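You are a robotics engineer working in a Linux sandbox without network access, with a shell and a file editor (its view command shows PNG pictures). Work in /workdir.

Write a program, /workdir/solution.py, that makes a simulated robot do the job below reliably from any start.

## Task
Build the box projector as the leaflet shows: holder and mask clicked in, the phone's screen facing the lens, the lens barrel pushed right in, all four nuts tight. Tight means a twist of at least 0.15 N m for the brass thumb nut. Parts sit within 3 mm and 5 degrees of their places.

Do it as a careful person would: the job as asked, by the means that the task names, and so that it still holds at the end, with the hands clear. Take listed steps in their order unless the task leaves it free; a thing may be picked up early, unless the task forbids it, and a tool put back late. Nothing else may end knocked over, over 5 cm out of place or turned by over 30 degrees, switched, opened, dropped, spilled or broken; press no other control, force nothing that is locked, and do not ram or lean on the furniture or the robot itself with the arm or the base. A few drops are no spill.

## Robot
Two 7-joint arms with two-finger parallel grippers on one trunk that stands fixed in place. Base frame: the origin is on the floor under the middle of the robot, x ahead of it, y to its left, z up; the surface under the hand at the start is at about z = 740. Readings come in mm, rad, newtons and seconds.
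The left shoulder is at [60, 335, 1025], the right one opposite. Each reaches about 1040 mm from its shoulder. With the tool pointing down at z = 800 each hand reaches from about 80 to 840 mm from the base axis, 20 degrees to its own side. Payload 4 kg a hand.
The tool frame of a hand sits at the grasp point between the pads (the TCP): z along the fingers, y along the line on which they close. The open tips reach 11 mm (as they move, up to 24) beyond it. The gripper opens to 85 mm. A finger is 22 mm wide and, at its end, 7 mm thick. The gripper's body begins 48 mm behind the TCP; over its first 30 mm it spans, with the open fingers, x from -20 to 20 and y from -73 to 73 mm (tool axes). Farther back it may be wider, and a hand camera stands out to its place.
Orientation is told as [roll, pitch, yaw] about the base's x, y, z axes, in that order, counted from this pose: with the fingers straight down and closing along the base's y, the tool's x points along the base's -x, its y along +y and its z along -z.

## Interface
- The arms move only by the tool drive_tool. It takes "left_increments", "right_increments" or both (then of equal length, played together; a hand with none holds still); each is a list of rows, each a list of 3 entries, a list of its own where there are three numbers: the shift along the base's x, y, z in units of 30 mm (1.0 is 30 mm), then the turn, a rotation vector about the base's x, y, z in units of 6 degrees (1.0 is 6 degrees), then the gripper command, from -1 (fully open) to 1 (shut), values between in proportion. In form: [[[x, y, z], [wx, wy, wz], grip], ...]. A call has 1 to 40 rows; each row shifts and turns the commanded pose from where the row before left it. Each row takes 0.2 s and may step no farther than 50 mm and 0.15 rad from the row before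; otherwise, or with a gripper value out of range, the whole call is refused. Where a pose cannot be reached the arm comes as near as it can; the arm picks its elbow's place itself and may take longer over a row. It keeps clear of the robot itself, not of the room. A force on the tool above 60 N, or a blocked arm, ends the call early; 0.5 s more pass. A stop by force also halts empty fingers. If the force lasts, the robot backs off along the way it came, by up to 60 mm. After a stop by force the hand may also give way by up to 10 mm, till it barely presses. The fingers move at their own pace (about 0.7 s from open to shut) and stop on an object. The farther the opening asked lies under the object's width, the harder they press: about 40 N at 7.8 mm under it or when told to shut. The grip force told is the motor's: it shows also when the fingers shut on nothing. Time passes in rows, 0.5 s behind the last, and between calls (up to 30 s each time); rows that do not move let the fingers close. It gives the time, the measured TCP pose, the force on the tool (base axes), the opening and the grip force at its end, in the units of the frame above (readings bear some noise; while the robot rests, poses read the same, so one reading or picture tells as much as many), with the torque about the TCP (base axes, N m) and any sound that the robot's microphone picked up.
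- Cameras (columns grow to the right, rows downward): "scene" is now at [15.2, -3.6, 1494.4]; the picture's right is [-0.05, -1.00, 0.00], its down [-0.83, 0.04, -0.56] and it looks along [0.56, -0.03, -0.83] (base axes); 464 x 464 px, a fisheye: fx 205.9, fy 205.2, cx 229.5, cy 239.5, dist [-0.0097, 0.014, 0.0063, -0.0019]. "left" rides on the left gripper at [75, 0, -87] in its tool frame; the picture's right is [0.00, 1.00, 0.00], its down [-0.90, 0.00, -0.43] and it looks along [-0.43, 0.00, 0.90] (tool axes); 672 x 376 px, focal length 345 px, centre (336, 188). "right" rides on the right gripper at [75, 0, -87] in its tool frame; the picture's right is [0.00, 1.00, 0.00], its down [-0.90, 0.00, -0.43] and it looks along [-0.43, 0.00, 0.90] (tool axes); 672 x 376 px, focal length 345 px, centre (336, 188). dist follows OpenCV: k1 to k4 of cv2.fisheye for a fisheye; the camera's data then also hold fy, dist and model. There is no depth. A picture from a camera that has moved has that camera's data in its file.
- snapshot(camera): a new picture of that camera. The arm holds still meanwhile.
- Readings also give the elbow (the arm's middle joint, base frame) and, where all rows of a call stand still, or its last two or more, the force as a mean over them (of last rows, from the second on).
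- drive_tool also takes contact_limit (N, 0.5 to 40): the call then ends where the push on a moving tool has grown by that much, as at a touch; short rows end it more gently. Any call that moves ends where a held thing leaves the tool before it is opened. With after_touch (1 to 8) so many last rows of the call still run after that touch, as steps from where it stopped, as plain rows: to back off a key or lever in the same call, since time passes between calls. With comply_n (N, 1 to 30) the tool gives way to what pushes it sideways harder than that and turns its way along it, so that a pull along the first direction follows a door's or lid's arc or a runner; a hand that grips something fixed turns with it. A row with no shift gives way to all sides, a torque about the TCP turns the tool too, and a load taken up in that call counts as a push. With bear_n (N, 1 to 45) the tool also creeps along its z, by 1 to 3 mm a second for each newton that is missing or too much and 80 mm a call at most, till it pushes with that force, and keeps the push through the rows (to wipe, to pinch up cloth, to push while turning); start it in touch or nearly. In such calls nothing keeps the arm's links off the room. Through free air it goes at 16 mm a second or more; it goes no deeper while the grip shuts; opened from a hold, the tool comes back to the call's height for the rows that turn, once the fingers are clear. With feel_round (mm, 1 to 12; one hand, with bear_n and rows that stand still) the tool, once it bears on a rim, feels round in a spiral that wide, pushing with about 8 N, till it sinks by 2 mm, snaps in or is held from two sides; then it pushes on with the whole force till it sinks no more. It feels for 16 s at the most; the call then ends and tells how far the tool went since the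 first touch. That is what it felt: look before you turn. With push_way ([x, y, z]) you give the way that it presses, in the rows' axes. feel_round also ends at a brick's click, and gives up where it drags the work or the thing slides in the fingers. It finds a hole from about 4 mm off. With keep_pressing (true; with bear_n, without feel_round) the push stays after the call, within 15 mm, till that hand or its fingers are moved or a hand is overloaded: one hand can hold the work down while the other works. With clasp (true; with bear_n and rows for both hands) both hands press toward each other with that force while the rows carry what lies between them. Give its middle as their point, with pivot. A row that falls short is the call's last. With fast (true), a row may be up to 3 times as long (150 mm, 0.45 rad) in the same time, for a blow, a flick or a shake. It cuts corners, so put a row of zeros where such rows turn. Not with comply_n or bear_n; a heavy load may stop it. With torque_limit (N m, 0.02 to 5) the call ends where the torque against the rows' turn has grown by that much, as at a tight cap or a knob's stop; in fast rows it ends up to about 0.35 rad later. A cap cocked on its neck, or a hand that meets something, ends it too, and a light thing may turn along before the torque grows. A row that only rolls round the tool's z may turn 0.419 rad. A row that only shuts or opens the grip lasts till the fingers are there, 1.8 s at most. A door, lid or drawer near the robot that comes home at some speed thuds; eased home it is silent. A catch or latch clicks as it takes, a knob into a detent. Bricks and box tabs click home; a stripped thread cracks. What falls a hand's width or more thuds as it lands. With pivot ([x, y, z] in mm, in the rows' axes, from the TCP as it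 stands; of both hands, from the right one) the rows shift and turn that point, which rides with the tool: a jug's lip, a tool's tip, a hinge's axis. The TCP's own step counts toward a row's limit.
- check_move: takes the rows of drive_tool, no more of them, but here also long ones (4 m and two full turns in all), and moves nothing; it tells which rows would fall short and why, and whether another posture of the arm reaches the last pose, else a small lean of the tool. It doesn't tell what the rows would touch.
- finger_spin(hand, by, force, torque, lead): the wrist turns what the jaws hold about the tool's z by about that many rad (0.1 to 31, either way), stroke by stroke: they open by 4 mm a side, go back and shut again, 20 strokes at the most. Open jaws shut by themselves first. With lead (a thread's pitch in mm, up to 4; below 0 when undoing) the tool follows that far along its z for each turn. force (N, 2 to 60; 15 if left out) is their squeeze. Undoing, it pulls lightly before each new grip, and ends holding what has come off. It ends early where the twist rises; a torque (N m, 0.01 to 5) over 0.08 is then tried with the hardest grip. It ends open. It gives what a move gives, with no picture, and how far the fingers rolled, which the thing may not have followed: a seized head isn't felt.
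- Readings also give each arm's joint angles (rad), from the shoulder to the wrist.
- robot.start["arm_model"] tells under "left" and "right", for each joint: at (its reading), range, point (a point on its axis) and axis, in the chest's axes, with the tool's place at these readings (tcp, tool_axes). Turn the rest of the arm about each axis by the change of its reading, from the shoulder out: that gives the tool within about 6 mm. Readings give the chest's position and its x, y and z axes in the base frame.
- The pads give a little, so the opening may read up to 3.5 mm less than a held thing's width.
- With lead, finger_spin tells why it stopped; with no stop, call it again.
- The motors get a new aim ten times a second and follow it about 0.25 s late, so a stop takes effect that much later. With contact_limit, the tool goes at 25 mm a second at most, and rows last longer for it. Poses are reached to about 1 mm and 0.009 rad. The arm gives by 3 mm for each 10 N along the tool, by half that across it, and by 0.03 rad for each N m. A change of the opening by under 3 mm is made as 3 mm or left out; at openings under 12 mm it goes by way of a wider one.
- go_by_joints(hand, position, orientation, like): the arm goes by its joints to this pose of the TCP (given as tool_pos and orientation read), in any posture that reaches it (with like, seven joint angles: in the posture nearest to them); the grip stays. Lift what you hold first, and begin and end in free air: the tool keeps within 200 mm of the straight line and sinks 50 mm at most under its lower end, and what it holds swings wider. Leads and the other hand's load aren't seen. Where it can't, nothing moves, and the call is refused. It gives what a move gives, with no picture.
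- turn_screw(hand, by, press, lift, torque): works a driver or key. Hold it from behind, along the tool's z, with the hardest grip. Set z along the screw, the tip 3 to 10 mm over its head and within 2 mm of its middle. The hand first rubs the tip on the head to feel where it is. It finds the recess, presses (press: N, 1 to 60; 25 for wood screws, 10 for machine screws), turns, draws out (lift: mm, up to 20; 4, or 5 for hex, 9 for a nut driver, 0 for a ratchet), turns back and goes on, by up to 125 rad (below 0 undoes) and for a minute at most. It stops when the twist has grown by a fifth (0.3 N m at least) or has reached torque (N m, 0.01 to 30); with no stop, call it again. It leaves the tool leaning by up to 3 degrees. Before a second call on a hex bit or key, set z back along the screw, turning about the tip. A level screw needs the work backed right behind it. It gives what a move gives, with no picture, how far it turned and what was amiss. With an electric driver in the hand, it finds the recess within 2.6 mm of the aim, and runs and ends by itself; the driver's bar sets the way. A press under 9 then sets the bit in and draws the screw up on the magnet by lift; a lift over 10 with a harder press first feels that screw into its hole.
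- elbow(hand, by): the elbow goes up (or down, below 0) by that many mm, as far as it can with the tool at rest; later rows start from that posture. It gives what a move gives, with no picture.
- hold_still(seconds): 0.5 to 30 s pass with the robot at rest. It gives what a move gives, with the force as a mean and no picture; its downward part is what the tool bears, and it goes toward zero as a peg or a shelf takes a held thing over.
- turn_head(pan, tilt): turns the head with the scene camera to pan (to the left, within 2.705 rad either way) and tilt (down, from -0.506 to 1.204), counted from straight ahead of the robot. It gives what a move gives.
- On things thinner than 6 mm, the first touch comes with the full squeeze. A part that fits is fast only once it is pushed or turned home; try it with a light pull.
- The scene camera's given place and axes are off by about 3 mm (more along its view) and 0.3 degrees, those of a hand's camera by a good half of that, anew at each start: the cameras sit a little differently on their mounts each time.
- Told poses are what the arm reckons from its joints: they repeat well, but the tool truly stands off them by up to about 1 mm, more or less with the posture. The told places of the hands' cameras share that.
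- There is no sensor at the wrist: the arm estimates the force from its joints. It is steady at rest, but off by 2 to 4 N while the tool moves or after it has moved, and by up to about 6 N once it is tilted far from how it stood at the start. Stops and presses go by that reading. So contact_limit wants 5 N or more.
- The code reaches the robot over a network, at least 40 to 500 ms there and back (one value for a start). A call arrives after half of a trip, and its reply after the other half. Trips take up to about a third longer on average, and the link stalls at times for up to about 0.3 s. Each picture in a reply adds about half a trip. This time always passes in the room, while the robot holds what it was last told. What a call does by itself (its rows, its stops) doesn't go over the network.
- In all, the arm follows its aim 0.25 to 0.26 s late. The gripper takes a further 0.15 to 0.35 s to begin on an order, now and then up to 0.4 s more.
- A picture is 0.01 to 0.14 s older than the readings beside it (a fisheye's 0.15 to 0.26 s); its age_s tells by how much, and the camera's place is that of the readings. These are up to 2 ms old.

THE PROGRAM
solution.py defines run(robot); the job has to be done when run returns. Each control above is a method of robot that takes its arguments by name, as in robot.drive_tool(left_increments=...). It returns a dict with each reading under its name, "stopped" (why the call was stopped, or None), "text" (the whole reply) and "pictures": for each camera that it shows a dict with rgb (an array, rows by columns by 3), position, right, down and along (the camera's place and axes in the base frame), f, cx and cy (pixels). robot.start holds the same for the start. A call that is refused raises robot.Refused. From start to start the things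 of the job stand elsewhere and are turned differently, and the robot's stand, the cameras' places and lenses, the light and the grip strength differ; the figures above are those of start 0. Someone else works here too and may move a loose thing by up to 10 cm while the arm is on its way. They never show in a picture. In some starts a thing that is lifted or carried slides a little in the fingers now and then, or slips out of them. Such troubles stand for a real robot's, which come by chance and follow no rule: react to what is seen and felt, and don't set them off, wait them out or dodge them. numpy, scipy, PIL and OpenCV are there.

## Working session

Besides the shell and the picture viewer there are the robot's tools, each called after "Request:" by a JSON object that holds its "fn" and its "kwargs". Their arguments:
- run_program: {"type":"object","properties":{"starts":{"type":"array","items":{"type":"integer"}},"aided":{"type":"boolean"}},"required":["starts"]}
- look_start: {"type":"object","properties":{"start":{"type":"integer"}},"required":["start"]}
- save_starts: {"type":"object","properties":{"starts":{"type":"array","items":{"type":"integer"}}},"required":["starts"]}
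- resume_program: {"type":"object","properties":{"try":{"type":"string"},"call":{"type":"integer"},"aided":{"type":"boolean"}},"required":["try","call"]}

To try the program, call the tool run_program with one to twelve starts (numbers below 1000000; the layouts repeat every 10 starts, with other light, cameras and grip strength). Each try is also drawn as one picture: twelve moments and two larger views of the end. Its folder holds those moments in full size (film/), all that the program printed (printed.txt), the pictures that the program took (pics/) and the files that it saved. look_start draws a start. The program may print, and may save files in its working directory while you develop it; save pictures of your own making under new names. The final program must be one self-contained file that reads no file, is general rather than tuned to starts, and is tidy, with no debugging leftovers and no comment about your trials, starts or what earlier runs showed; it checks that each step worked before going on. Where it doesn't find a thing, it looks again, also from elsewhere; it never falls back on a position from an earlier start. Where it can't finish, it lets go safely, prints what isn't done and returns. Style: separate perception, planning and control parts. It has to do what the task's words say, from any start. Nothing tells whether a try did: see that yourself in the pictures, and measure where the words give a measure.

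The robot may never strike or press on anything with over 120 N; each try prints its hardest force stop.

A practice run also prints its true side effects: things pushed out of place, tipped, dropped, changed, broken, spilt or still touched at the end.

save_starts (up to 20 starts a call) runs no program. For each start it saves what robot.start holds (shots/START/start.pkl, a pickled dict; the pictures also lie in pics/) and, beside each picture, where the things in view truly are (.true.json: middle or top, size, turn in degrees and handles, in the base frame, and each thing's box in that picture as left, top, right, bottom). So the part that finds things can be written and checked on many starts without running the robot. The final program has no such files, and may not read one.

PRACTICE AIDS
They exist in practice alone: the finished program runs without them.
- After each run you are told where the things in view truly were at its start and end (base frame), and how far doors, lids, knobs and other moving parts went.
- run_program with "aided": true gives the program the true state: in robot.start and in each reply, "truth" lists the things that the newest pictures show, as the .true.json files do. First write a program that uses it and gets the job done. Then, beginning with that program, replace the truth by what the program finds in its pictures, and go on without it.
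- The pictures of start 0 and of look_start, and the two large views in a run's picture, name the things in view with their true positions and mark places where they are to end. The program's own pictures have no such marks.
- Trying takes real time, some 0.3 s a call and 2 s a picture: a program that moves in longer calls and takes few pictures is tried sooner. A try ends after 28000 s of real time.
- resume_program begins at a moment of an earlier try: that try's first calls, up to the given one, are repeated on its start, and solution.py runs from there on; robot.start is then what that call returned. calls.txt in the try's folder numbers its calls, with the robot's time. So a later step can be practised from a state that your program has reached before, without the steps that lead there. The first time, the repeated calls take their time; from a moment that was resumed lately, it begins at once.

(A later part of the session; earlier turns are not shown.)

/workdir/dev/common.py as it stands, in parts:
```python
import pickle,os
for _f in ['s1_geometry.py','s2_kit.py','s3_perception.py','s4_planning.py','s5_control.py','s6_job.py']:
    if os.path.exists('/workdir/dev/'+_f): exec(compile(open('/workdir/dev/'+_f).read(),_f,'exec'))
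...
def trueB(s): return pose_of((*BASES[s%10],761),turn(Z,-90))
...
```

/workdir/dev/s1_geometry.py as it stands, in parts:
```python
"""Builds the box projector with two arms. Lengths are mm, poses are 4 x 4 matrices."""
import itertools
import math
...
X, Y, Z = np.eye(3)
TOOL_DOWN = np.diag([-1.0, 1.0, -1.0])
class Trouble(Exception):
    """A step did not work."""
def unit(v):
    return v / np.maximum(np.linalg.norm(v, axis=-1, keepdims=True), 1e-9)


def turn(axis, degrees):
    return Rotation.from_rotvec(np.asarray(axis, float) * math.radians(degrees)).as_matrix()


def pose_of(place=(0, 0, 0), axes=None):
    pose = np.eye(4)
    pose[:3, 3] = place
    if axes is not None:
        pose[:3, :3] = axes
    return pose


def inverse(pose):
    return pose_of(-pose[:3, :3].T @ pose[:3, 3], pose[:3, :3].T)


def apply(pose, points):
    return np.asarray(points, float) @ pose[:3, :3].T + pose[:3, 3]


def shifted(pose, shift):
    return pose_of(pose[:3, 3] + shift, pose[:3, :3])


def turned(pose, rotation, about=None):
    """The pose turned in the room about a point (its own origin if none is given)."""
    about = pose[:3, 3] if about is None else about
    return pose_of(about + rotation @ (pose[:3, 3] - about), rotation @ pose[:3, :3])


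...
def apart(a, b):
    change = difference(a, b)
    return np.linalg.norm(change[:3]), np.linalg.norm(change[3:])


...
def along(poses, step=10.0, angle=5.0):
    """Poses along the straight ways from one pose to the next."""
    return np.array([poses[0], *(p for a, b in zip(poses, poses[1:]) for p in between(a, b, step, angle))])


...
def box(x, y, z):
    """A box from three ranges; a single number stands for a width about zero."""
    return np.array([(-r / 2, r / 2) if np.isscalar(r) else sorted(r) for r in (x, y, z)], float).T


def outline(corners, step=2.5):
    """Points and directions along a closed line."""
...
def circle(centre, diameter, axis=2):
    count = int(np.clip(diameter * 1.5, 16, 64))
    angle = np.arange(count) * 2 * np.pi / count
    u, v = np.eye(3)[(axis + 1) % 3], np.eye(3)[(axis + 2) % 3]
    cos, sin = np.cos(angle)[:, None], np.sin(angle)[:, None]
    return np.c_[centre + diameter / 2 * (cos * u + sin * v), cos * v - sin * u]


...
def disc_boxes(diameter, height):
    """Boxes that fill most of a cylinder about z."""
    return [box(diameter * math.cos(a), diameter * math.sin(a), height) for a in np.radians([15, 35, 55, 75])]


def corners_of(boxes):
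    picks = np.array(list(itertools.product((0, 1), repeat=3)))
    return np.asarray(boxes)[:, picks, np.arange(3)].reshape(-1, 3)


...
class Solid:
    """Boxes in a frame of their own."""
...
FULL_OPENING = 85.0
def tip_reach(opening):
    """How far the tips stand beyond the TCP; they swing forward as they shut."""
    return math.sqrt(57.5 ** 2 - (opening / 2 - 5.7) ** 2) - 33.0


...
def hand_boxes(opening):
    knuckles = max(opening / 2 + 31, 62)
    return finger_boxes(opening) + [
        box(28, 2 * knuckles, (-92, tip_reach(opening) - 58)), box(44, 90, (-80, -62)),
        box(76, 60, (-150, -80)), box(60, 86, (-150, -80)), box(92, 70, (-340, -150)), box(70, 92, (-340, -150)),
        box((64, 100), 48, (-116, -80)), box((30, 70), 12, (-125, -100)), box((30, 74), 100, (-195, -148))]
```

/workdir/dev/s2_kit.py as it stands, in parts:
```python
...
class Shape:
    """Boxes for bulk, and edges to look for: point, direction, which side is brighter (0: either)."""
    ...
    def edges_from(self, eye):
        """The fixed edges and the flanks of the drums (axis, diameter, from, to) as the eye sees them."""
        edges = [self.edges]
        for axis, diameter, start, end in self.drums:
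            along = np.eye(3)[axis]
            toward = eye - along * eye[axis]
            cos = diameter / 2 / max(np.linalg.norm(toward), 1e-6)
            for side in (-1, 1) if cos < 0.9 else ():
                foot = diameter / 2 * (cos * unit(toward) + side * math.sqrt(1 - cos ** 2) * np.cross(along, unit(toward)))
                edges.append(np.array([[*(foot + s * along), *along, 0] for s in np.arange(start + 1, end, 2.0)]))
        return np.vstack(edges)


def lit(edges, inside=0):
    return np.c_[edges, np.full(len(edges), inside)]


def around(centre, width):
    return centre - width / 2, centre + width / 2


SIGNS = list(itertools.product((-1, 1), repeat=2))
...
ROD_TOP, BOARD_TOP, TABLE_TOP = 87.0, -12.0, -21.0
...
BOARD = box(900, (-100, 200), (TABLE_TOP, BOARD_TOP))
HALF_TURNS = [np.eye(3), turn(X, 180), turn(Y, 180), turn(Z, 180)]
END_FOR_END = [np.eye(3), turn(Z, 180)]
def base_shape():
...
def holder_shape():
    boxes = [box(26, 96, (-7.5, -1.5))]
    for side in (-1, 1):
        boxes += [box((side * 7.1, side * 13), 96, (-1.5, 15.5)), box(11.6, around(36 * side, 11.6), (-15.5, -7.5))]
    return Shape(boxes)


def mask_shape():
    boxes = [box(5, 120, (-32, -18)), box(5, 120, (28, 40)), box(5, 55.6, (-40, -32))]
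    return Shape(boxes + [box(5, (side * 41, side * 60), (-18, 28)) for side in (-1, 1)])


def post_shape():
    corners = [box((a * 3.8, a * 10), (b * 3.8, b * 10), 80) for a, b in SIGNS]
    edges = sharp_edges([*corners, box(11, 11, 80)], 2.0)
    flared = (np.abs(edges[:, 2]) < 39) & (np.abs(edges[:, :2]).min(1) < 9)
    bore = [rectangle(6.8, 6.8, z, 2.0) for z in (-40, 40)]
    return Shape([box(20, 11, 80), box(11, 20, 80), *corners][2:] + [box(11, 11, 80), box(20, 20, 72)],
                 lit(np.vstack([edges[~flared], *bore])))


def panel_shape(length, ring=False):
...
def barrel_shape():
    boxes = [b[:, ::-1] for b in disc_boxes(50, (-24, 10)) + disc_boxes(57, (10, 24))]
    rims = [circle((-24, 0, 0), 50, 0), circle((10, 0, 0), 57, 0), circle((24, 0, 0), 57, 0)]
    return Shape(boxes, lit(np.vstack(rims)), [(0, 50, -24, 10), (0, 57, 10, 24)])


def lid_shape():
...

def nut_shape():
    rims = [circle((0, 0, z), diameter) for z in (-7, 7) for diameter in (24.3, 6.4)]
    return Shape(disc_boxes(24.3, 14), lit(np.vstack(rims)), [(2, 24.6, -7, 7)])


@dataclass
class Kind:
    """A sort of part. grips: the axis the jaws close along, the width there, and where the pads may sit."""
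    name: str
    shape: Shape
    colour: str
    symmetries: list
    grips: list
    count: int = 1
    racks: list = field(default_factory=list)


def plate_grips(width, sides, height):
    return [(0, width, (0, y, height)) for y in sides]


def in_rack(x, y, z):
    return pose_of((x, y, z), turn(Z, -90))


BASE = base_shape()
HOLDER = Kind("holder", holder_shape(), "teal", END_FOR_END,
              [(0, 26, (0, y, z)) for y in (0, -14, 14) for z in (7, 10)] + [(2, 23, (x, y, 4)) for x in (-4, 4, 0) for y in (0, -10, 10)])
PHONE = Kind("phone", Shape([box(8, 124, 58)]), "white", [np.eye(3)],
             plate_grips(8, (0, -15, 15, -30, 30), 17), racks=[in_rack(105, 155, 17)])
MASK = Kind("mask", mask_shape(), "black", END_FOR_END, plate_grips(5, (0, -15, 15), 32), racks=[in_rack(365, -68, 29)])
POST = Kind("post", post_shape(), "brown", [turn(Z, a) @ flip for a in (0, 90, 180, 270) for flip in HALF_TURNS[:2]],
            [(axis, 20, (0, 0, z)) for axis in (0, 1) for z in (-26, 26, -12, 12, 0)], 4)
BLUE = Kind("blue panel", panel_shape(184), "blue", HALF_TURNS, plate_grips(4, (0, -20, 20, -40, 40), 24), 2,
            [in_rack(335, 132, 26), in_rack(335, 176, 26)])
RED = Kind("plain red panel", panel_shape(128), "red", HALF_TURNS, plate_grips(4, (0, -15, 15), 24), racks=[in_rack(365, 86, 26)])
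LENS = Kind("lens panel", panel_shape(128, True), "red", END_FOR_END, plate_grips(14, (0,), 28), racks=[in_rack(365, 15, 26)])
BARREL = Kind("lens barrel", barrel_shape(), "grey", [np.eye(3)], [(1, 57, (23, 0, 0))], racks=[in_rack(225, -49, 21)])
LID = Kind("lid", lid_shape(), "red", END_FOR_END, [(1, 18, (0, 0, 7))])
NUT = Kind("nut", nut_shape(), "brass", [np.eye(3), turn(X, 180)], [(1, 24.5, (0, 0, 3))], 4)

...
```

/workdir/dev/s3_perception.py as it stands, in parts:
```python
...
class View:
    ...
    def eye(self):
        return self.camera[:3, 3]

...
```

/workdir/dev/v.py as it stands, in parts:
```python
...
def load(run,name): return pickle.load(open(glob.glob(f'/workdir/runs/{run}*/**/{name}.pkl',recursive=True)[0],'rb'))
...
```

View /workdir/pics/a.png

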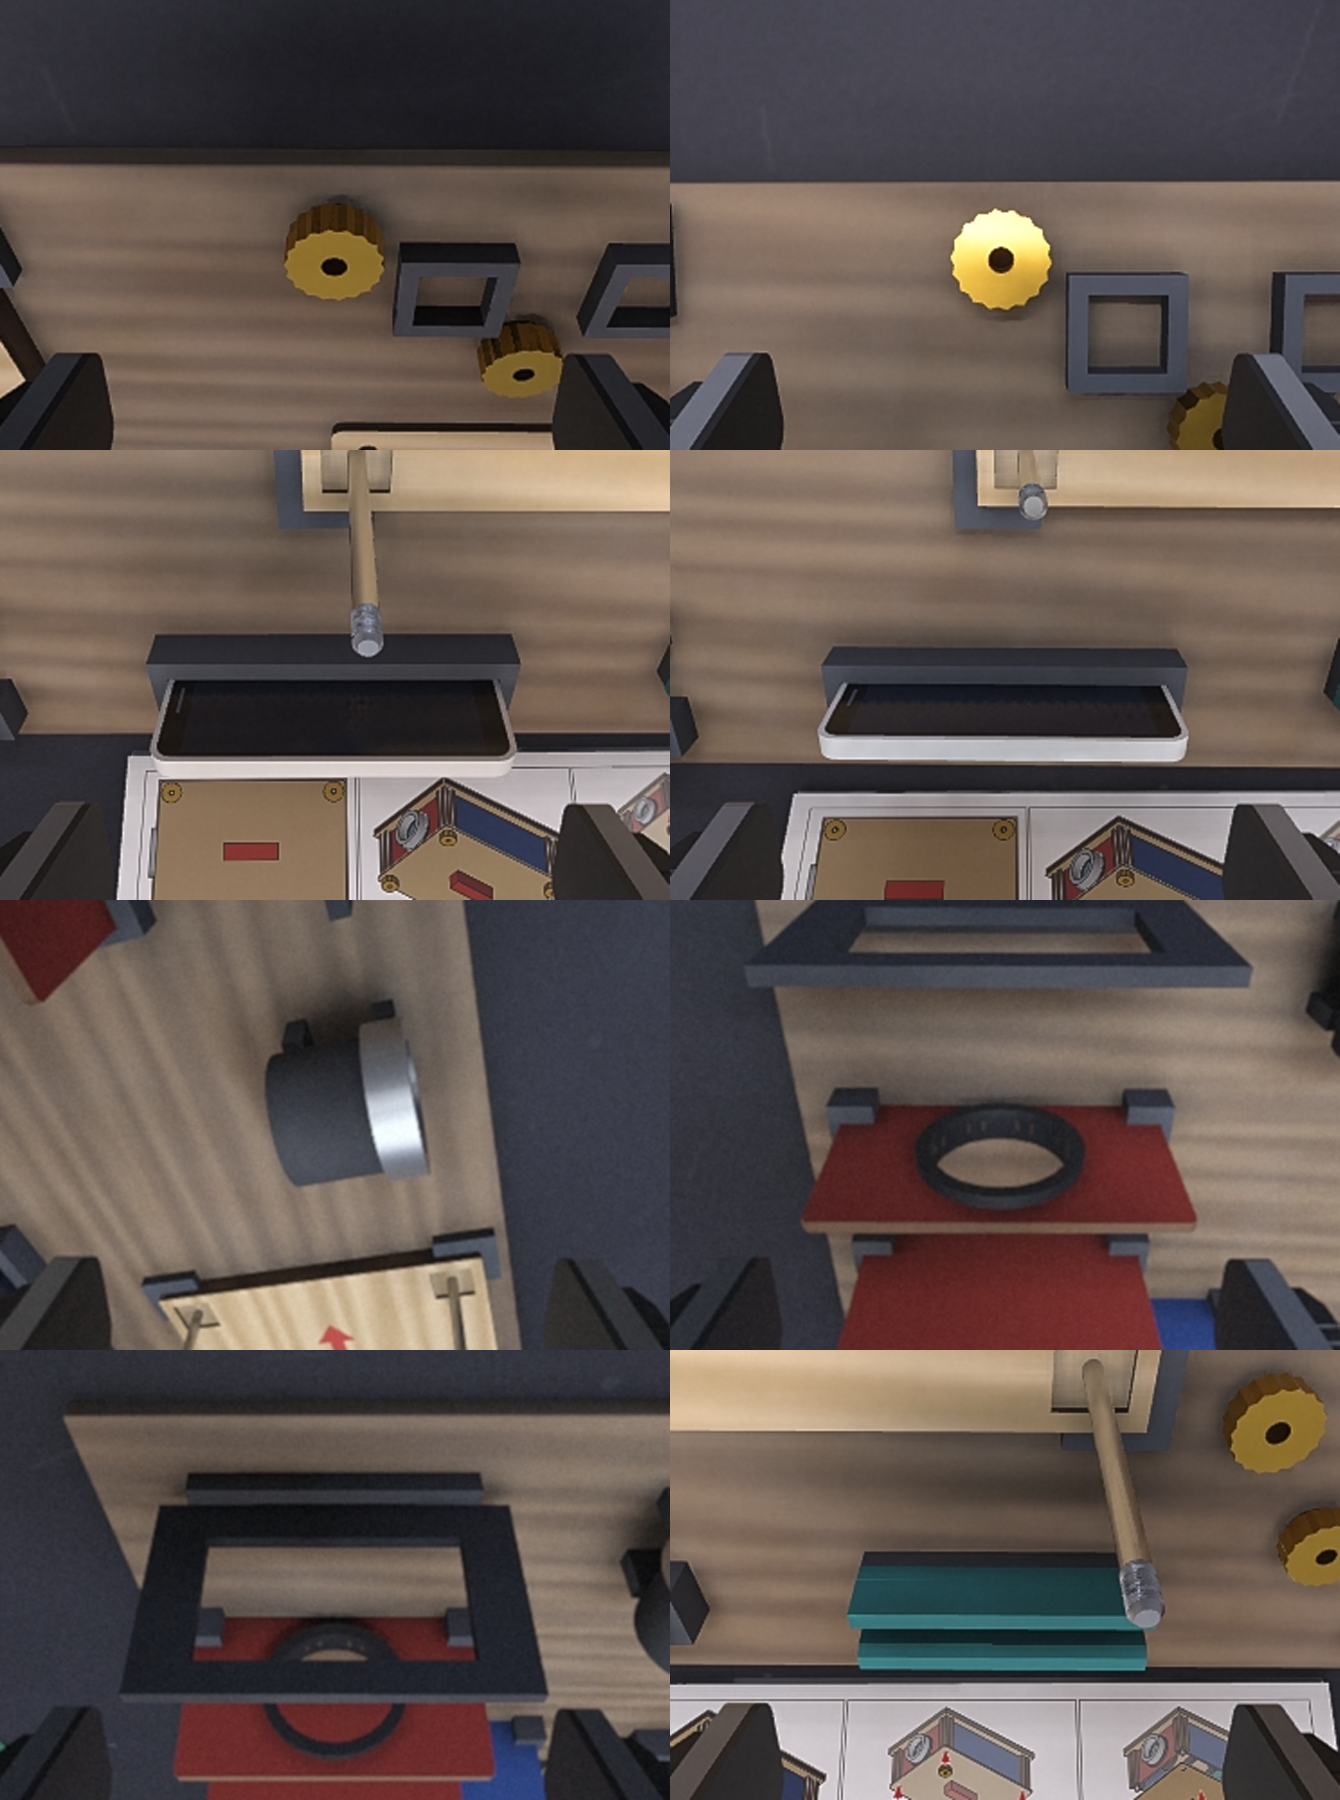

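```bash
cd /workdir/dev; python3 - <<'E'
s=open('s2_kit.py').read()
s=s.replace('''            along = np.eye(3)[axis]
            toward = eye - along * eye[axis]''','''            line = np.eye(3)[axis]
            toward = eye - line * eye[axis]''').replace("np.cross(along, unit(toward))","np.cross(line, unit(toward))").replace("[*(foot + s * along), *along, 0]","[*(foot + s * line), *line, 0]")
s=s.replace("""Shape([box(20, 11, 80), box(11, 20, 80), *corners][2:] + [box(11, 11, 80), box(20, 20, 72)],
                 lit(np.vstack([edges[~flared], *bore])))""","""Shape([box(20, 20, 80)], lit(np.vstack([edges[~flared], *bore])))""")
a=s.index('def nut_shape'); 
s=s[:a]+'''def nut_shape():
    rims = [circle((0, 0, z), diameter) for z, diameter in ((7, 24.3), (-4, 24.3), (7, 6.4), (-7, 6.4))]
    return Shape(disc_boxes(24.6, (-4, 7)) + disc_boxes(16, 14), lit(np.vstack(rims)), [(2, 24.6, -4, 7)])


def phone_shape():
    arc = [(math.cos(a), math.sin(a)) for a in np.radians([0, 30, 60, 90])]
    rim = [(a * (55 + 7 * c), b * (22 + 7 * s)) for a, b in ((1, 1), (-1, 1), (-1, -1), (1, -1)) for c, s in arc[::a * b]]
    return Shape([box(8, 124, 44), box(8, 120, 54), box(8, 110, 58)],
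                 lit(np.vstack([outline([(x, y, z) for y, z in rim]) for x in (-4, 4)])))


@dataclass
class Grip:
    """The jaws close along an axis of the part, on a point; the tips reach one of the bites beyond it."""
    axis: int
    width: float
    point: tuple
    bites: tuple
    cost: float = 0.0


@dataclass(eq=False)
class Kind:
    """A sort of part. rests: how it may be set down between two grasps, the most useful way first."""
    name: str
    shape: Shape
    colour: str
    symmetries: list
    grips: list
    count: int = 1
    racks: list = field(default_factory=list)
    rests: list = field(default_factory=list)


def plate_grips(width, height, bite, offsets):
    return [Grip(0, width, (0, side * y, height), (bite,), (y / 25) ** 2) for y in offsets for side in (-1, 1)[:1 + (y > 0)]]


def in_rack(x, y, z, yaw=-90):
    return pose_of((x, y, z), turn(Z, yaw))


def spins(axis, step, flips=(np.eye(3),)):
    return [turn(axis, angle) @ flip for flip in flips for angle in range(0, 360, step)]


BASE = base_shape()
HOLDER = Kind("holder", holder_shape(), "teal", END_FOR_END,
              plate_grips(26, 8, 7, (0, 14, 28)) + [Grip(2, 23, (0, y, 4), (8, 5), 1) for y in (0, -12, 12)],
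              rests=[np.eye(3), turn(X, 90)])
PHONE = Kind("phone", phone_shape(), "white", [np.eye(3)], plate_grips(8, 18, 9, (0, 15, 30, 45)), racks=[in_rack(105, 155, 17)])
MASK = Kind("mask", mask_shape(), "black", END_FOR_END, plate_grips(5, 34, 9, (0, 15)), racks=[in_rack(365, -68, 29)])
POST = Kind("post", post_shape(), "brown", spins(Z, 90, HALF_TURNS[:2]),
            [Grip(0, 20, (0, 0, z), bites, cost) for z, bites, cost in ((27, (10,), 0), (20, (7, 5), 0.5), (5, (7, 5), 1))],
            4, rests=[np.eye(3)])
BLUE = Kind("blue panel", panel_shape(184), "blue", HALF_TURNS, plate_grips(4, 27, 10, (0, 20, 40)), 2,
            [in_rack(335, 132, 26), in_rack(335, 176, 26)])
RED = Kind("plain red panel", panel_shape(128), "red", HALF_TURNS, plate_grips(4, 27, 10, (0, 15)), racks=[in_rack(365, 86, 26)])
LENS = Kind("lens panel", panel_shape(128, True), "red", END_FOR_END, plate_grips(14, 27, 10, (0,)), racks=[in_rack(365, 15, 26)])
BARREL = Kind("lens barrel", barrel_shape(), "grey", spins(X, 30), [Grip(1, 57, (25, 0, 0), (7,))], racks=[in_rack(225, -49, 21)])
LID = Kind("lid", lid_shape(), "red", END_FOR_END, [Grip(1, 18, (0, 0, 5), (7,))], rests=[np.eye(3)])
NUT = Kind("nut", nut_shape(), "brass", spins(Z, 15), [Grip(1, 24.5, (0, 0, 1), (4.5,)), Grip(1, 24.5, (0, 0, 1), (1,), 2)],
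           4, rests=[np.eye(3)])


@dataclass(eq=False)
class Seat:
    """A place for a part. It goes in against `way`, over the last `depth` mm, and is pushed home with `force`."""
    kind: Kind
    pose: np.ndarray
    depth: float = 0.0
    force: float = 0.0
    way: np.ndarray = field(default_factory=Z.copy)
    tilt: float = 80.0


def leaflet_steps():
    """The seats, in the leaflet's order."""
    corners = [(98, 70), (-98, 70), (98, -70), (-98, -70)]
    return [Seat(HOLDER, pose_of((-62, 0, 7.5)), 8, 25, tilt=31),
            Seat(PHONE, pose_of((-62, 0, 35)), 17, 10),
            Seat(MASK, pose_of((12, 0, 32)), 8, 25, tilt=31),
            *(Seat(POST, pose_of((x, y, 36)), 91, 10, tilt=31) for x, y in corners),
            *(Seat(BLUE, pose_of((0, y, 38), turn(Z, 90)), 76, 10) for y in (70, -70)),
            Seat(LENS, pose_of((98, 0, 38)), 76, 10),
            Seat(RED, pose_of((-98, 0, 38)), 76, 10),
            Seat(BARREL, pose_of((95, 0, 38)), 34, 25, X),
            Seat(LID, pose_of((0, 0, 88)), 11, 10, tilt=31),
            *(Seat(NUT, pose_of((x, y, 87)), 7, 5, tilt=1) for x, y in corners)]


def fixtures():
    """The table, the parts board with its racks, the base plate and the leaflet."""
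    racks = [box((-123, -27), around(150, 26), (BOARD_TOP, -3.5)), box(around(365, 100), around(-68, 22), (BOARD_TOP, -3.5)),
             box(around(105, 136), around(155, 25), (BOARD_TOP, 7)), box(around(225, 44), around(-47, 42), (BOARD_TOP, 2))]
    racks += [box(around(-244 - 56 * k, 32), around(-60, 32), (BOARD_TOP, -4)) for k in range(4)]
    for x, y, half in ((335, 132, 87), (335, 176, 87), (365, 86, 59), (365, 15, 59)):
        racks += [box(around(x + side * half, 21), around(y, 21), (BOARD_TOP, 4)) for side in (-1, 1)]
    racks += [box((a * 90, a * 122), (b * 62, b * 94), (BOARD_TOP, -4)) for a, b in SIGNS]
    return {"table": Solid([box(3000, 3000, (TABLE_TOP - 100, TABLE_TOP)), BOARD], np.eye(4)),
            "racks": Solid(racks, np.eye(4)),
            "base": Solid(BASE.boxes, np.eye(4)),
            "leaflet": Solid([box(424, (0, 30), (-8, 298))], pose_of((-8, 217, -11), turn(X, -29.5)))}
'''
open('s2_kit.py','w').write(s)
E
cat > s4_planning.py <<'E'


# ======================================================================================
# Planning (in the frame of the base plate)
# ======================================================================================

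SAFE_HEIGHT = 114.0
LEAST_GAP = 1.2


class Kinematics:
    """An arm's joints. frame: the pose of the base plate as this arm reckons it."""

    EASY = np.array([-0.4, 0.55, -1.0, 1.45, 0.45, 1.45, 0.0])
    ELBOWS = (-1.0, -0.6, -1.4, -0.2, 0.3)
    WRIST = 309.6
    LONGEST = 733.0

    def __init__(self, model, chest, tool):
        self.frame = np.eye(4)
        self.zero, self.limits, self.tool = np.array(model["at"]), np.array(model["range"]), tool
        self.points = apply(chest, model["point"])
        self.axes = unit(np.array(model["axis"]) @ chest[:3, :3].T)
        self.twists = np.zeros((7, 4, 4))
        self.twists[:, :3, :3] = np.cross(np.eye(3), self.axes[:, None])
        self.twists[:, :3, 3] = np.cross(self.points, self.axes)

    @property
    def shoulder(self):
        return apply(inverse(self.frame), self.points[1])

    def links(self, angles):
        change = (angles - self.zero)[..., None, None]
        turns = np.eye(4) + np.sin(change) * self.twists + (1 - np.cos(change)) * (self.twists @ self.twists)
        return np.stack(list(itertools.accumulate(turns.swapaxes(0, 1), np.matmul, initial=np.tile(inverse(self.frame), (len(angles), 1, 1)))), 1)

    def forward(self, angles):
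        return self.links(np.atleast_2d(angles))[:, -1] @ self.tool

    def solve(self, poses, seeds):
        """Joint angles for the poses, with the third joint as in the seeds; NaN where there are none."""
        angles = seeds.copy()
        marks = np.array([[0, 0, 0, 1], [0, 0, -self.WRIST, 1]]).T
        wanted, free = (poses @ marks)[:, :3].swapaxes(1, 2), [0, 1, 3, 4, 5]
        for _ in range(30):
            links = self.links(angles)
            now = (links[:, -1] @ self.tool @ marks)[:, :3].swapaxes(1, 2)
            error = (wanted - now).reshape(-1, 6, 1)
            if np.abs(error).max() < 0.05:
                break
            axes = (links[:, free, :3, :3] @ self.axes[free, :, None])[..., 0]
            points = (links[:, free, :3, :3] @ self.points[free, :, None])[..., 0] + links[:, free, :3, 3]
            slopes = np.cross(axes[:, :, None], now[:, None] - points[:, :, None]).reshape(-1, 5, 6)
            step = np.linalg.solve(slopes @ slopes.swapaxes(1, 2) + 60 * np.eye(5), slopes @ error)[..., 0]
            angles[:, free] += step / np.maximum(np.abs(step).max(1, keepdims=True) / 0.4, 1)
            angles[:, 3] = np.maximum(angles[:, 3], 0.05)
        rest = (self.forward(angles).swapaxes(1, 2) @ poses)[:, :2, 0]
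        angles[:, 6] += np.arctan2(rest[:, 1], rest[:, 0]) * np.sign(self.axes[6] @ self.tool[:3, 2])
        angles = (angles + np.pi) % (2 * np.pi) - np.pi
        angles[np.abs(error).max((1, 2)) > 0.5] = np.nan
        return angles

    def strain(self, angles):
        """How awkward each posture is; infinite at a joint's end."""
        room = np.minimum(angles - self.limits[:, 0], self.limits[:, 1] - angles)
        strain = (np.maximum(0.4 - room, 0) ** 2).sum(-1) / 0.15 ** 2 + 0.15 * ((angles - self.EASY) ** 2).sum(-1)
        return np.where(room.min(-1) > 0.08, strain, np.inf)

    def posture(self, poses):
        """The strain and the joint angles of the easiest way to pass through all the poses without a flip."""
        seeds = np.tile(self.EASY, (len(self.ELBOWS), len(poses), 1))
        seeds[..., 2] = np.array(self.ELBOWS)[:, None]
        angles = self.solve(np.tile(poses, (len(seeds), 1, 1)), seeds.reshape(-1, 7)).reshape(seeds.shape)
        strain = np.where(np.ptp(angles, axis=1).max(1) < 1.6, self.strain(angles).max(1), np.inf)
        return strain.min(), angles[strain.argmin()]

    def span(self, poses):
        """From the shoulder to the wrist."""
        return np.linalg.norm(poses[..., :3, 3] - self.WRIST * poses[..., :3, 2] - self.shoulder, axis=-1)

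    def rough_cost(self, poses, tilt_limit):
        """A quick judgement of tool poses: upright, camera on top and well within reach is best."""
        tilt = np.degrees(np.arccos(np.clip(-poses[..., 2, 2], -1, 1)))
        span = self.span(poses)
        cost = (tilt / 25) ** 2 + 2 * np.maximum(-poses[..., 2, 0], 0) + (np.maximum(span - 660, 0) / 35) ** 2
        return np.where((tilt <= tilt_limit) & (span < self.LONGEST) & (span > 290), cost, np.inf)


@dataclass(eq=False)
class Grasp:
    """hold: the tool's pose in the part's frame."""
    hold: np.ndarray
    width: float
    cost: float


@functools.cache
def grasps_of(kind):
    grasps = []
    for grip in kind.grips:
        closing = np.eye(3)[grip.axis]
        first = -Z if grip.axis != 2 else X
        for sign, angle, bite in itertools.product((1, -1), np.arange(0, 360, 7.5), grip.bites):
            fingers = turn(closing, angle) @ first
            axes = np.column_stack([np.cross(sign * closing, fingers), sign * closing, fingers])
            hold = pose_of(grip.point + fingers * (bite - tip_reach(grip.width)), axes)
            if hand_solid(round(grip.width) + 4).gap(Solid(kind.shape.boxes, np.eye(4)), hold[None]) > 1.5:
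                grasps.append(Grasp(hold, grip.width, grip.cost + 0.3 * (max(grip.bites) - bite)))
    return grasps


@functools.cache
def hand_solid(opening):
    return Solid(hand_boxes(opening), np.eye(4))


def crowding(solids, poses, obstacles, least=LEAST_GAP):
    """The cost of carrying solids through tool poses close to the obstacles; infinite if they would touch."""
    cost = 0.0
    for obstacle in obstacles:
        gap = min(solid.gap(obstacle, poses, 9.0) for solid in solids)
        if gap < least:
            return np.inf
        cost += ((9.0 - gap) / 4) ** 2
    return cost


def way_out(arm, tool, steps, hand, load, obstacles):
    """The cost and poses of a way to free air. It begins with one of the steps, on which the load may rub."""
    inward = unit((arm.shoulder - tool[:3, 3]) * (1, 1, 0))
    for rank, step in enumerate(steps):
        clear = shifted(tool, step)
        cost = rank + crowding([hand], along([tool, clear]), obstacles) if arm.span(clear) < arm.LONGEST else np.inf
        rise = max(SAFE_HEIGHT - min(solid.corners(clear)[:, 2].min() for solid in (hand, *load)), 0)
        for back in (0, 20, 50, 100) if cost < np.inf else ():
            top = shifted(clear, rise * Z + back * inward)
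            if arm.span(top) < max(arm.span(clear), arm.LONGEST - 15):
                more = crowding([hand, *load], along([clear, top], 12), obstacles)
                if more < np.inf:
                    return cost + 0.3 * more + back / 50, [tool, clear, top]
    return np.inf, []


def empty_way(arm, tool, opening, obstacles):
    fingers = tool[:3, 2]
    return way_out(arm, tool, (-70 * fingers, 45 * Z - 25 * fingers, 70 * Z), hand_solid(opening), [], obstacles)


@dataclass
class Station:
    """Where a hand takes or leaves a part, with its ways from there to free air, empty and laden."""
    cost: float
    pose: np.ndarray = None
    opening: float = 0.0
    empty: list = None
    laden: list = None


def station(arm, kind, grasp, pose, step, margins, obstacles):
    tool = pose @ grasp.hold
    shut = hand_solid(round(grasp.width))
    if crowding([shut], tool[None], obstacles) == np.inf:
        return Station(np.inf)
    best = Station(np.inf)
    for margin in margins:
        opening = min(round(grasp.width + margin), FULL_OPENING)
        cost, way = empty_way(arm, tool, opening, [*obstacles, Solid(kind.shape.boxes, pose)])
        if cost < best.cost:
            best = Station(cost, pose, opening, way)
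    if best.cost < np.inf:
        cost, best.laden = way_out(arm, tool, [step], shut, [Solid(kind.shape.boxes, inverse(grasp.hold))], obstacles)
        best.cost += cost
    if best.cost < np.inf:
        best.cost += arm.posture(np.array(best.empty + best.laden[1:]))[0]
    return best


@dataclass
class Carry:
    """One pick and place."""
    cost: float
    arm: Kinematics
    grasp: Grasp
    pick: Station
    place: Station
    seat: Seat


class Stations:
    """The poses in which a part could be taken or left, judged for each grasp only when asked for."""

    def __init__(self, arm, kind, poses, extra, step, tilt, margins, obstacles):
        self.judge = lambda g, k: station(arm, kind, grasps_of(kind)[g], poses[k], step, margins, obstacles)
        holds = np.array([grasp.hold for grasp in grasps_of(kind)])
        self.rough = arm.rough_cost(poses[None] @ holds[:, None], tilt) + extra

    def best(self, g, limit, tries=8):
        best = Station(np.inf)
        for k in np.argsort(self.rough[g])[:tries]:
            if self.rough[g, k] >= min(best.cost, limit):
                break
            found = self.judge(g, k)
            found.cost += self.rough[g, k]
            best = min(best, found, key=lambda s: s.cost)
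        return best


def alike(kind, pose):
    return np.array([pose @ pose_of(axes=symmetry) for symmetry in kind.symmetries])


def pick_stations(arm, kind, pose, obstacles):
    """A part in a rack may be leaned toward the arm by the rack's play, at a cost, to bring it within reach."""
    poses = alike(kind, pose)
    extra = np.zeros(len(poses))
    if any(apart(pose, rack)[0] < 8 for rack in kind.racks):
        foot = Solid(kind.shape.boxes, pose).corners()[:, 2].min()
        toward = pose[:3, 0] * np.sign(pose[:3, 0] @ (arm.shoulder - pose[:3, 3]))
        leaned = turned(pose, turn(unit(np.cross(Z, toward)), 2.0), np.r_[pose[:2, 3], foot])
        poses, extra = np.vstack([poses, alike(kind, leaned)]), np.r_[extra, extra + 3]
    return Stations(arm, kind, poses, extra, 24 * Z, 75, (24, 16, 10), obstacles)


def place_stations(arm, seat, obstacles):
    poses = alike(seat.kind, seat.pose)
    return Stations(arm, seat.kind, poses, 0.0, (seat.depth + 14) * seat.way, seat.tilt, (16, 10), obstacles)


def best_carry(arms, pose, seat, obstacles, limit=60.0, good=1.5):
    """The cheapest way for one of the arms to bring a part from its pose to the seat, or None."""
    kind = seat.kind
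    grasps = grasps_of(kind)
    own = np.array([grasp.cost for grasp in grasps])
    options = []
    for arm in arms:
        picks, places = pick_stations(arm, kind, pose, obstacles), place_stations(arm, seat, obstacles)
        bounds = own + picks.rough.min(1) + places.rough.min(1)
        options += [(bounds[g], g, arm, picks, places) for g in np.nonzero(bounds < limit)[0]]
    best, left = None, 12
    for bound, g, arm, picks, places in sorted(options, key=lambda option: option[0]):
        if bound + good * (best is not None) >= limit or left == 0:
            break
        left -= best is not None
        pick = picks.best(g, limit - own[g] - places.rough[g].min())
        place = places.best(g, limit - own[g] - pick.cost)
        if own[g] + pick.cost + place.cost < limit:
            limit = own[g] + pick.cost + place.cost
            best = Carry(limit, arm, grasps[g], pick, place, seat)
    return best


def resting_seats(kind, rest, obstacles):
    """Free spots on the table in front of the base plate, where both arms reach."""
    lowest = (corners_of(kind.shape.boxes) @ rest.T)[:, 2].min()
    radius = np.linalg.norm(corners_of(kind.shape.boxes) @ rest.T * (1, 1, 0), axis=1).max()
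    room = Solid([box(2 * radius + 70, 2 * radius + 70, (TABLE_TOP + 4, 100))], np.eye(4))
    spots = [(x, -145 - radius - back, 0) for back in (0, 60) for x in (0, -90, 90, -180, 180)]
    spots = [spot for spot in spots if all(room.gap(o, pose_of(spot)[None]) > 0 for o in obstacles)]
    return [Seat(kind, pose_of((*spot[:2], TABLE_TOP - lowest), turn(Z, yaw) @ rest)) for spot in spots[:2] for yaw in (0, 90, 45, 135)]


def plan_carry(arms, pose, seat, obstacles, rests=None):
    """The first of the carries that lead to the seat: straight there, or by way of a new grasp on the table."""
    carry = best_carry(arms, pose, seat, obstacles)
    rests = seat.kind.rests if rests is None else rests
    for rank, rest in enumerate(rests) if carry is None else ():
        for stop in resting_seats(seat.kind, rest, obstacles):
            first = best_carry(arms, pose, stop, obstacles)
            if first is not None and plan_carry(arms, stop.pose, seat, obstacles, rests[:rank]) is not None:
                return first
    return carry


def joint_route(arm, start, end, solids, obstacles):
    """Postures to go through, from start to end, such that the solids on the tool keep clear."""
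    def raised(angles, height):
        return arm.solve(shifted(arm.forward(angles)[0], height * Z)[None], angles[None])[0]

    def passable(a, b):
        poses = arm.forward(np.linspace(a, b, 5 + int(np.abs(b - a).max() / 0.05)))
        places = poses[:, :3, 3]
        bow = np.linalg.norm(places - np.linspace(places[0], places[-1], len(places)), axis=1).max()
        return (bow < 160 and places[:, 2].min() > places[[0, -1], 2].min() - 35
                and crowding(solids, poses, obstacles, 8.9) < np.inf)

    middle = (start + end) / 2
    routes = itertools.chain([[]], ([raised(middle, h)] for h in (0, 50, 100, 160)),
                             ([raised(start + share * (end - start), h) for share in shares]
                              for shares in ((0.25, 0.75), (0, 0.5, 1)) for h in (50, 100, 160)))
    for stops in routes:
        stops = [start, *stops, end]
        if np.isfinite(stops).all() and all(passable(a, b) for a, b in zip(stops, stops[1:])):
            return stops[1:]
    raise Trouble("no free way for the arm")
E
sed -i 's/^import itertools$/import functools\nimport itertools/' s1_geometry.py
cat >> common.py <<'E'
def kin(s,side):
    d=pickle.load(open(f'/workdir/shots/{s}/start.pkl','rb'))
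    tool=pose_of(d[side+'_tool_pos'],Rotation.from_euler('xyz',d[side+'_orientation']).as_matrix()@TOOL_DOWN)
    k=Kinematics(d['arm_model'][side],pose_of(d['chest position'],np.array(d['chest axes']).T),tool); k.side=side; k.frame=trueB(s); return k
def true_parts(s):
    """approximate poses in B from the saved truth"""
    tr={}
    for n in ['Ls0','Ls1','Ls2','Ls3','Lc0']:
        for t in load('007_start%d'%s,n)['truth']: tr[(t['name'],tuple(t['centre']))]=t
    out=[]; iB=inverse(trueB(s))
    for (n,c),t in tr.items():
        k=POST if 'post' in n else NUT if 'nut' in n else LID if 'lid' in n else HOLDER if 'holder' in n else None
        if k is None: continue
        R=turn(Z,t['yaw'])
        if k is POST and t['tilt']==90: R=R@turn(X,90)
        if k is HOLDER and t['tilt']==90: R=R@turn(Y,90)
        out.append((k,iB@pose_of(c,R)))
    if s==0: out.append((NUT,iB@pose_of((690,233,756))))
    if s==8: out.append((NUT,iB@pose_of((708,323,756))))
    for k in (PHONE,MASK,BLUE,RED,LENS,BARREL): out+=[(k,r) for r in k.racks]
    return out
def describe(t):
    z=t[:3,2]; return 'tilt %3.0f camup %4.1f camdir %4.0f'%(np.degrees(np.arccos(-z[2].clip(-1,1))),t[2,0],np.degrees(np.arctan2(t[1,0],t[0,0])))
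E
cat > t_plan.py <<'E'
from common import *
import time,sys
for s in map(int,sys.argv[1:]):
    arms=[kin(s,'left'),kin(s,'right')]
    parts=[[k,p,False] for k,p in true_parts(s)]
    fx=list(fixtures().values())
    print('== layout',s)
    for seat in leaflet_steps():
        for it in range(4):
            t0=time.time()
            loose=[p for p in parts if p[0] is seat.kind and not p[2]]
            obs=lambda me: fx+[Solid(p[0].shape.boxes,p[1]) for p in parts if p is not me]
            cs=[(best_carry(arms,p[1],seat,obs(p)),p) for p in loose]; cs=[c for c in cs if c[0]]
            if not cs:
                for p in loose:
                    c=plan_carry(arms,p[1],seat,obs(p))
                    if c: cs=[(c,p)]; break
            if not cs: print(seat.kind.name,'NO PLAN',time.time()-t0); loose[0][1]=seat.pose; loose[0][2]=True; break
            c,p=min(cs,key=lambda c:c[0].cost)
            print('%-8s %s %4.1f from %s pick %s o%d sp%3.0f| place %s sp%3.0f pt %s %s %.1fs'%(seat.kind.name[:8],c.arm.side[0],c.cost,p[1][:2,3].round(),describe(c.pick.empty[0]),c.pick.opening,c.arm.span(c.pick.empty[0]),describe(c.place.empty[0]),c.arm.span(c.place.empty[0]),apply(c.grasp.hold,[0,0,15]).round(),'' if c.seat is seat else 'VIA %s'%c.seat.pose[:3,3],time.time()-t0))
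            p[1]=c.place.pose
            if c.seat is seat: p[2]=True; break
E
python3 - <<'E'
from common import *
import time
k=kin(0,'left'); d=pickle.load(open('/workdir/shots/3/start.pkl','rb'))
print(apply(k.frame,k.forward(np.array(d['left_joint angles']))[0][:3,3]),d['left_tool_pos'])
for q4 in (0.035,0.12,0.2,0.3,0.4,0.6): 
    q=k.EASY.copy(); q[3]=q4; print(q4,k.span(k.forward(q)))
t=time.time(); print(k.posture(k.forward(np.array([d['left_joint angles']]*5)))[1][0],d['left_joint angles'],time.time()-t)
E
python3 t_plan.py 6
```

```text
[ 491.75  231.14 1044.31] [492.1, 231.0, 1043.9]
0.035 [733.72]
0.12 [732.28]
0.2 [729.75]
0.3 [724.98]
0.4 [718.43]
0.6 [700.09]
== layout 6Traceback (most recent call last):
  File "<stdin>", line 7, in <module>
  File "s4_planning.py", line 73, in posture
    angles = self.solve(np.tile(poses, (len(seeds), 1, 1)), seeds.reshape(-1, 7)).reshape(seeds.shape)
             ~~~~~~~~~~^^^^^^^^^^^^^^^^^^^^^^^^^^^^^^^^^^^^^^^^^^^^^^^^^^^^^^^^^^
  File "s4_planning.py", line 52, in solve
    points = (links[:, free, :3, :3] @ self.points[free, :, None])[..., 0] + links[:, free, :3, 3]
             ~~~~~~~~~~~~~~~~~~~~~~~~~~~~~~~~~~~~~~~~~~~~~~~~~~~~~~~~~~~~~~^~~~~~~~~~~~~~~~~~~~~~~
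ValueError: operands could not be broadcast together with shapes (25,5,3) (5,25,3) 
Traceback (most recent call last):
  File "/workdir/dev/t_plan.py", line 13, in <module>
    cs=[(best_carry(arms,p[1],seat,obs(p)),p) for p in loose]; cs=[c for c in cs if c[0]]
         ~~~~~~~~~~^^^^^^^^^^^^^^^^^^^^^^^
  File "s4_planning.py", line 244, in best_carry
    pick = picks.best(g, limit - own[g] - places.rough[g].min())
  File "s4_planning.py", line 202, in best
    found = self.judge(g, k)
  File "s4_planning.py", line 193, in <lambda>
    self.judge = lambda g, k: station(arm, kind, grasps_of(kind)[g], poses[k], step, margins, obstacles)
                              ~~~~~~~^^^^^^^^^^^^^^^^^^^^^^^^^^^^^^^^^^^^^^^^^^^^^^^^^^^^^^^^^^^^^^^^^^^
  File "s4_planning.py", line 174, in station
    best.cost += arm.posture(np.array(best.empty + best.laden[1:]))[0]
                 ~~~~~~~~~~~^^^^^^^^^^^^^^^^^^^^^^^^^^^^^^^^^^^^^^^
  File "s4_planning.py", line 73, in posture
    angles = self.solve(np.tile(poses, (len(seeds), 1, 1)), seeds.reshape(-1, 7)).reshape(seeds.shape)
             ~~~~~~~~~~^^^^^^^^^^^^^^^^^^^^^^^^^^^^^^^^^^^^^^^^^^^^^^^^^^^^^^^^^^
  File "s4_planning.py", line 52, in solve
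    points = (links[:, free, :3, :3] @ self.points[free, :, None])[..., 0] + links[:, free, :3, 3]
             ~~~~~~~~~~~~~~~~~~~~~~~~~~~~~~~~~~~~~~~~~~~~~~~~~~~~~~~~~~~~~~^~~~~~~~~~~~~~~~~~~~~~~
ValueError: operands could not be broadcast together with shapes (25,5,3) (5,25,3) 
```

```bash
cd /workdir/dev; python3 - <<'E'
s=open('s4_planning.py').read()
s=s.replace('''            axes = (links[:, free, :3, :3] @ self.axes[free, :, None])[..., 0]
            points = (links[:, free, :3, :3] @ self.points[free, :, None])[..., 0] + links[:, free, :3, 3]
''','''            axes = (links[:, :7, :3, :3] @ self.axes[..., None])[:, free][..., 0]
            points = ((links[:, :7, :3, :3] @ self.points[..., None])[..., 0] + links[:, :7, :3, 3])[:, free]
''')
open('s4_planning.py','w').write(s)
E
python3 - <<'E'
from common import *
import time
k=kin(0,'left'); d=pickle.load(open('/workdir/shots/3/start.pkl','rb'))
t=time.time(); print(k.posture(k.forward(np.array([d['left_joint angles']]*5)))[1][0],d['left_joint angles'],time.time()-t)
E
timeout 500 python3 t_plan.py 6
```

```text
[-0.51  0.7  -1.4   1.44  0.69  1.57  2.3 ] [-0.468, 0.586, -1.197, 1.438, 0.545, 1.48, 2.424] 0.004550457000732422
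== layout 6
holder   l  8.1 from [-75. 150.] pick tilt  15 camup  0.3 camdir   -0 o50 sp723| place tilt  15 camup  0.3 camdir   90 sp541 pt [ 0. -1. 10.]  1.1s
phone    l 17.0 from [105. 155.] pick tilt  38 camup  0.6 camdir   -2 o32 sp729| place tilt  38 camup  0.6 camdir   90 sp433 pt [  0. -15.  18.]  0.9s
mask     r  0.6 from [365. -68.] pick tilt   0 camup  0.0 camdir -180 o29 sp496| place tilt   0 camup  0.0 camdir   90 sp650 pt [ 0.  0. 34.]  0.1s
post     r  1.0 from [-159. -205.] pick tilt   0 camup  0.0 camdir  143 o44 sp614| place tilt   0 camup  0.0 camdir   90 sp674 pt [ 0.  0. 26.]  0.3s
post     l  0.9 from [-291.   -9.] pick tilt   0 camup  0.0 camdir   58 o44 sp554| place tilt   0 camup  0.0 camdir   -0 sp673 pt [ 0.  0. 26.]  0.2s
post     l  0.8 from [-284. -148.] pick tilt   0 camup  0.0 camdir   83 o44 sp418| place tilt   0 camup  0.0 camdir   -0 sp654 pt [ 0.  0. 26.]  0.1s
post     l 16.6 from [-396. -160.] pick tilt  15 camup -0.3 camdir  101 o44 sp502| place tilt  75 camup  1.0 camdir   -0 sp414 pt [ 0. -4. 21.] VIA [   0.   -159.14   19.  ] 0.5s
post     l  0.6 from [   0. -159.] pick tilt   0 camup  0.0 camdir   -0 o44 sp522| place tilt   0 camup  0.0 camdir   -0 sp547 pt [ 0.  0. 26.]  0.1s
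blue pan r  4.7 from [335. 132.] pick tilt  15 camup  0.3 camdir -180 o20 sp689| place tilt  15 camup  0.3 camdir  180 sp686 pt [ 0. 20. 26.]  1.6s
blue pan r 13.3 from [335. 176.] pick tilt   8 camup  0.1 camdir   -0 o28 sp719| place tilt   8 camup  0.1 camdir  180 sp586 pt [  0. -20.  26.]  0.8s
lens pan r  1.2 from [365.  15.] pick tilt   0 camup  0.0 camdir -180 o38 sp574| place tilt   0 camup  0.0 camdir   90 sp611 pt [ 0.  0. 26.]  0.1s
plain re r  2.1 from [365.  86.] pick tilt   8 camup  0.1 camdir -180 o28 sp646| place tilt   8 camup  0.1 camdir   90 sp679 pt [ 0.  0. 26.]  0.2s
lens bar r  5.0 from [225. -49.] pick tilt  15 camup  0.3 camdir   90 o81 sp412| place tilt  15 camup  0.3 camdir  180 sp570 pt [24.  0.  2.]  0.5s
lid      l  0.9 from [-322.  102.] pick tilt   0 camup  0.0 camdir   -0 o42 sp655| place tilt   0 camup  0.0 camdir   -0 sp660 pt [0. 0. 7.]  0.1s
nut      r  3.6 from [-127. -146.] pick tilt   0 camup  0.0 camdir -170 o48 sp618| place tilt   0 camup  0.0 camdir  180 sp681 pt [0. 0. 9.]  0.8s
nut      l  3.3 from [-207.  -26.] pick tilt   0 camup  0.0 camdir   51 o48 sp541| place tilt   0 camup  0.0 camdir   75 sp680 pt [0. 0. 9.]  2.2s
nut      l  3.7 from [-160.   92.] pick tilt   0 camup  0.0 camdir  177 o40 sp667| place tilt   0 camup  0.0 camdir   15 sp662 pt [0. 0. 9.]  1.1s
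nut      l  4.0 from [-168.   42.] pick tilt   0 camup  0.0 camdir  180 o48 sp617| place tilt   0 camup  0.0 camdir  -75 sp555 pt [0. 0. 9.]  0.5s
```

```bash
cd /workdir/dev; (timeout 550 python3 t_plan.py 0 1 2 3 4 > /tmp/p1.txt &  timeout 550 python3 t_plan.py 5 7 8 9 > /tmp/p2.txt; wait); cat /tmp/p1.txt /tmp/p2.txt | awk '/==|NO PLAN|VIA/ || substr($0,12,4)+0>8' | cut -c1-170
```

```text
== layout 0
post     l 17.0 from [-399. -166.] pick tilt  15 camup -0.3 camdir   96 o44 sp459| place tilt  75 camup  1.0 camdir   -0 sp370 pt [ 0. -4. 21.] VIA [   0.   -159.14   19.
nut      l 17.7 from [-268.  -34.] pick tilt  23 camup  0.4 camdir   -2 o48 sp485| place tilt  22 camup  0.4 camdir  105 sp384 pt [3. 0. 9.] VIA [   0.  -157.3  -14. ] 1.
== layout 1
phone    l  8.5 from [105. 155.] pick tilt  30 camup  0.5 camdir    0 o32 sp721| place tilt  30 camup  0.5 camdir   90 sp415 pt [ 0. -0. 18.]  0.2s
blue pan r  8.4 from [335. 132.] pick tilt  30 camup  0.5 camdir -180 o20 sp687| place tilt  30 camup  0.5 camdir  180 sp688 pt [ 0. 40. 26.]  0.8s
blue pan r 12.3 from [335. 176.] pick tilt  23 camup  0.4 camdir -179 o28 sp720| place tilt  23 camup  0.4 camdir  180 sp624 pt [ 0. 20. 26.]  0.2s
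nut      l 15.5 from [-178. -115.] pick tilt  23 camup  0.4 camdir  104 o48 sp319| place tilt  22 camup  0.4 camdir   30 sp341 pt [3. 0. 9.] VIA [   0.  -157.3  -14. ] 1.
== layout 2
post     r 17.4 from [-182. -154.] pick tilt  15 camup -0.3 camdir   79 o44 sp640| place tilt  75 camup  1.0 camdir  180 sp373 pt [ 0. -4. 21.] VIA [   0.   -159.14   19.
== layout 3
phone    l 10.3 from [105. 155.] pick tilt  30 camup  0.5 camdir    0 o32 sp727| place tilt  30 camup  0.5 camdir   90 sp417 pt [  0. -15.  18.]  0.4s
blue pan r 12.4 from [335. 176.] pick tilt  23 camup  0.4 camdir -179 o28 sp720| place tilt  23 camup  0.4 camdir  180 sp595 pt [ 0. 20. 26.]  0.1s
nut NO PLAN 87.28035306930542
== layout 4
post     l 17.0 from [-323. -158.] pick tilt  15 camup -0.3 camdir  103 o44 sp453| place tilt  75 camup  1.0 camdir   -0 sp372 pt [ 0. -4. 21.] VIA [   0.   -159.14   19.
== layout 5
holder NO PLAN 3.9675779342651367
phone    l  8.1 from [105. 155.] pick tilt  30 camup  0.5 camdir    0 o32 sp717| place tilt  30 camup  0.5 camdir   90 sp411 pt [ 0. -0. 18.]  0.7s
blue pan r  8.4 from [335. 132.] pick tilt  30 camup  0.5 camdir -180 o20 sp687| place tilt  30 camup  0.5 camdir  180 sp688 pt [  0. -40.  26.]  1.1s
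blue pan r 12.4 from [335. 176.] pick tilt  23 camup  0.4 camdir -179 o28 sp720| place tilt  23 camup  0.4 camdir  180 sp624 pt [  0. -20.  26.]  0.3s
== layout 7
phone    l 13.2 from [105. 155.] pick tilt  38 camup  0.6 camdir    0 o32 sp727| place tilt  38 camup  0.6 camdir   90 sp405 pt [  0. -15.  18.]  0.3s
post     l 16.6 from [-333. -158.] pick tilt  15 camup -0.3 camdir   69 o44 sp493| place tilt  75 camup  1.0 camdir   -0 sp417 pt [ 0. -4. 21.] VIA [   0.   -159.14   19.
blue pan r 15.8 from [335. 176.] pick tilt  15 camup  0.3 camdir -179 o28 sp722| place tilt  15 camup  0.3 camdir   -0 sp659 pt [ 0. 40. 26.]  0.3s
nut      r 10.3 from [-210. -160.] pick tilt   0 camup  0.0 camdir  168 o48 sp719| place tilt   0 camup  0.0 camdir  180 sp705 pt [0. 0. 9.]  0.9s
nut      l 18.2 from [-146.   23.] pick tilt   7 camup  0.1 camdir  -25 o48 sp602| place tilt   7 camup  0.1 camdir   30 sp447 pt [1. 0. 6.] VIA [   0.  -157.3  -14. ] 1.
== layout 8
holder   l 32.3 from [-109.  194.] pick tilt  30 camup -0.5 camdir -169 o33 sp717| place tilt  60 camup  0.9 camdir  180 sp606 pt [4. 2. 4.] VIA [   0.   -165.23   27.  ]
holder   r 16.2 from [   0. -165.] pick tilt  60 camup  0.9 camdir   90 o50 sp507| place tilt  30 camup -0.5 camdir  -90 sp683 pt [  0. -13.  10.]  0.2s
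phone    l  8.3 from [105. 155.] pick tilt  30 camup  0.5 camdir    0 o32 sp719| place tilt  30 camup  0.5 camdir   90 sp413 pt [ 0. -0. 18.]  0.3s
post     l 16.3 from [-260. -156.] pick tilt  15 camup -0.3 camdir   94 o44 sp510| place tilt  75 camup  1.0 camdir   -0 sp439 pt [ 0.  4. 21.] VIA [   0.   -159.14   19.
blue pan r  8.4 from [335. 132.] pick tilt  30 camup  0.5 camdir -180 o20 sp686| place tilt  30 camup  0.5 camdir  180 sp688 pt [ 0. 40. 26.]  0.8s
blue pan r 12.3 from [335. 176.] pick tilt  23 camup  0.4 camdir -179 o28 sp720| place tilt  23 camup  0.4 camdir  180 sp624 pt [ 0. 20. 26.]  0.2s
nut      l  5.0 from [-155.   37.] pick tilt   7 camup  0.1 camdir  -30 o48 sp614| place tilt   8 camup  0.1 camdir    0 sp421 pt [-1.  0.  9.] VIA [   0.  -157.3  -14. ]
== layout 9
```

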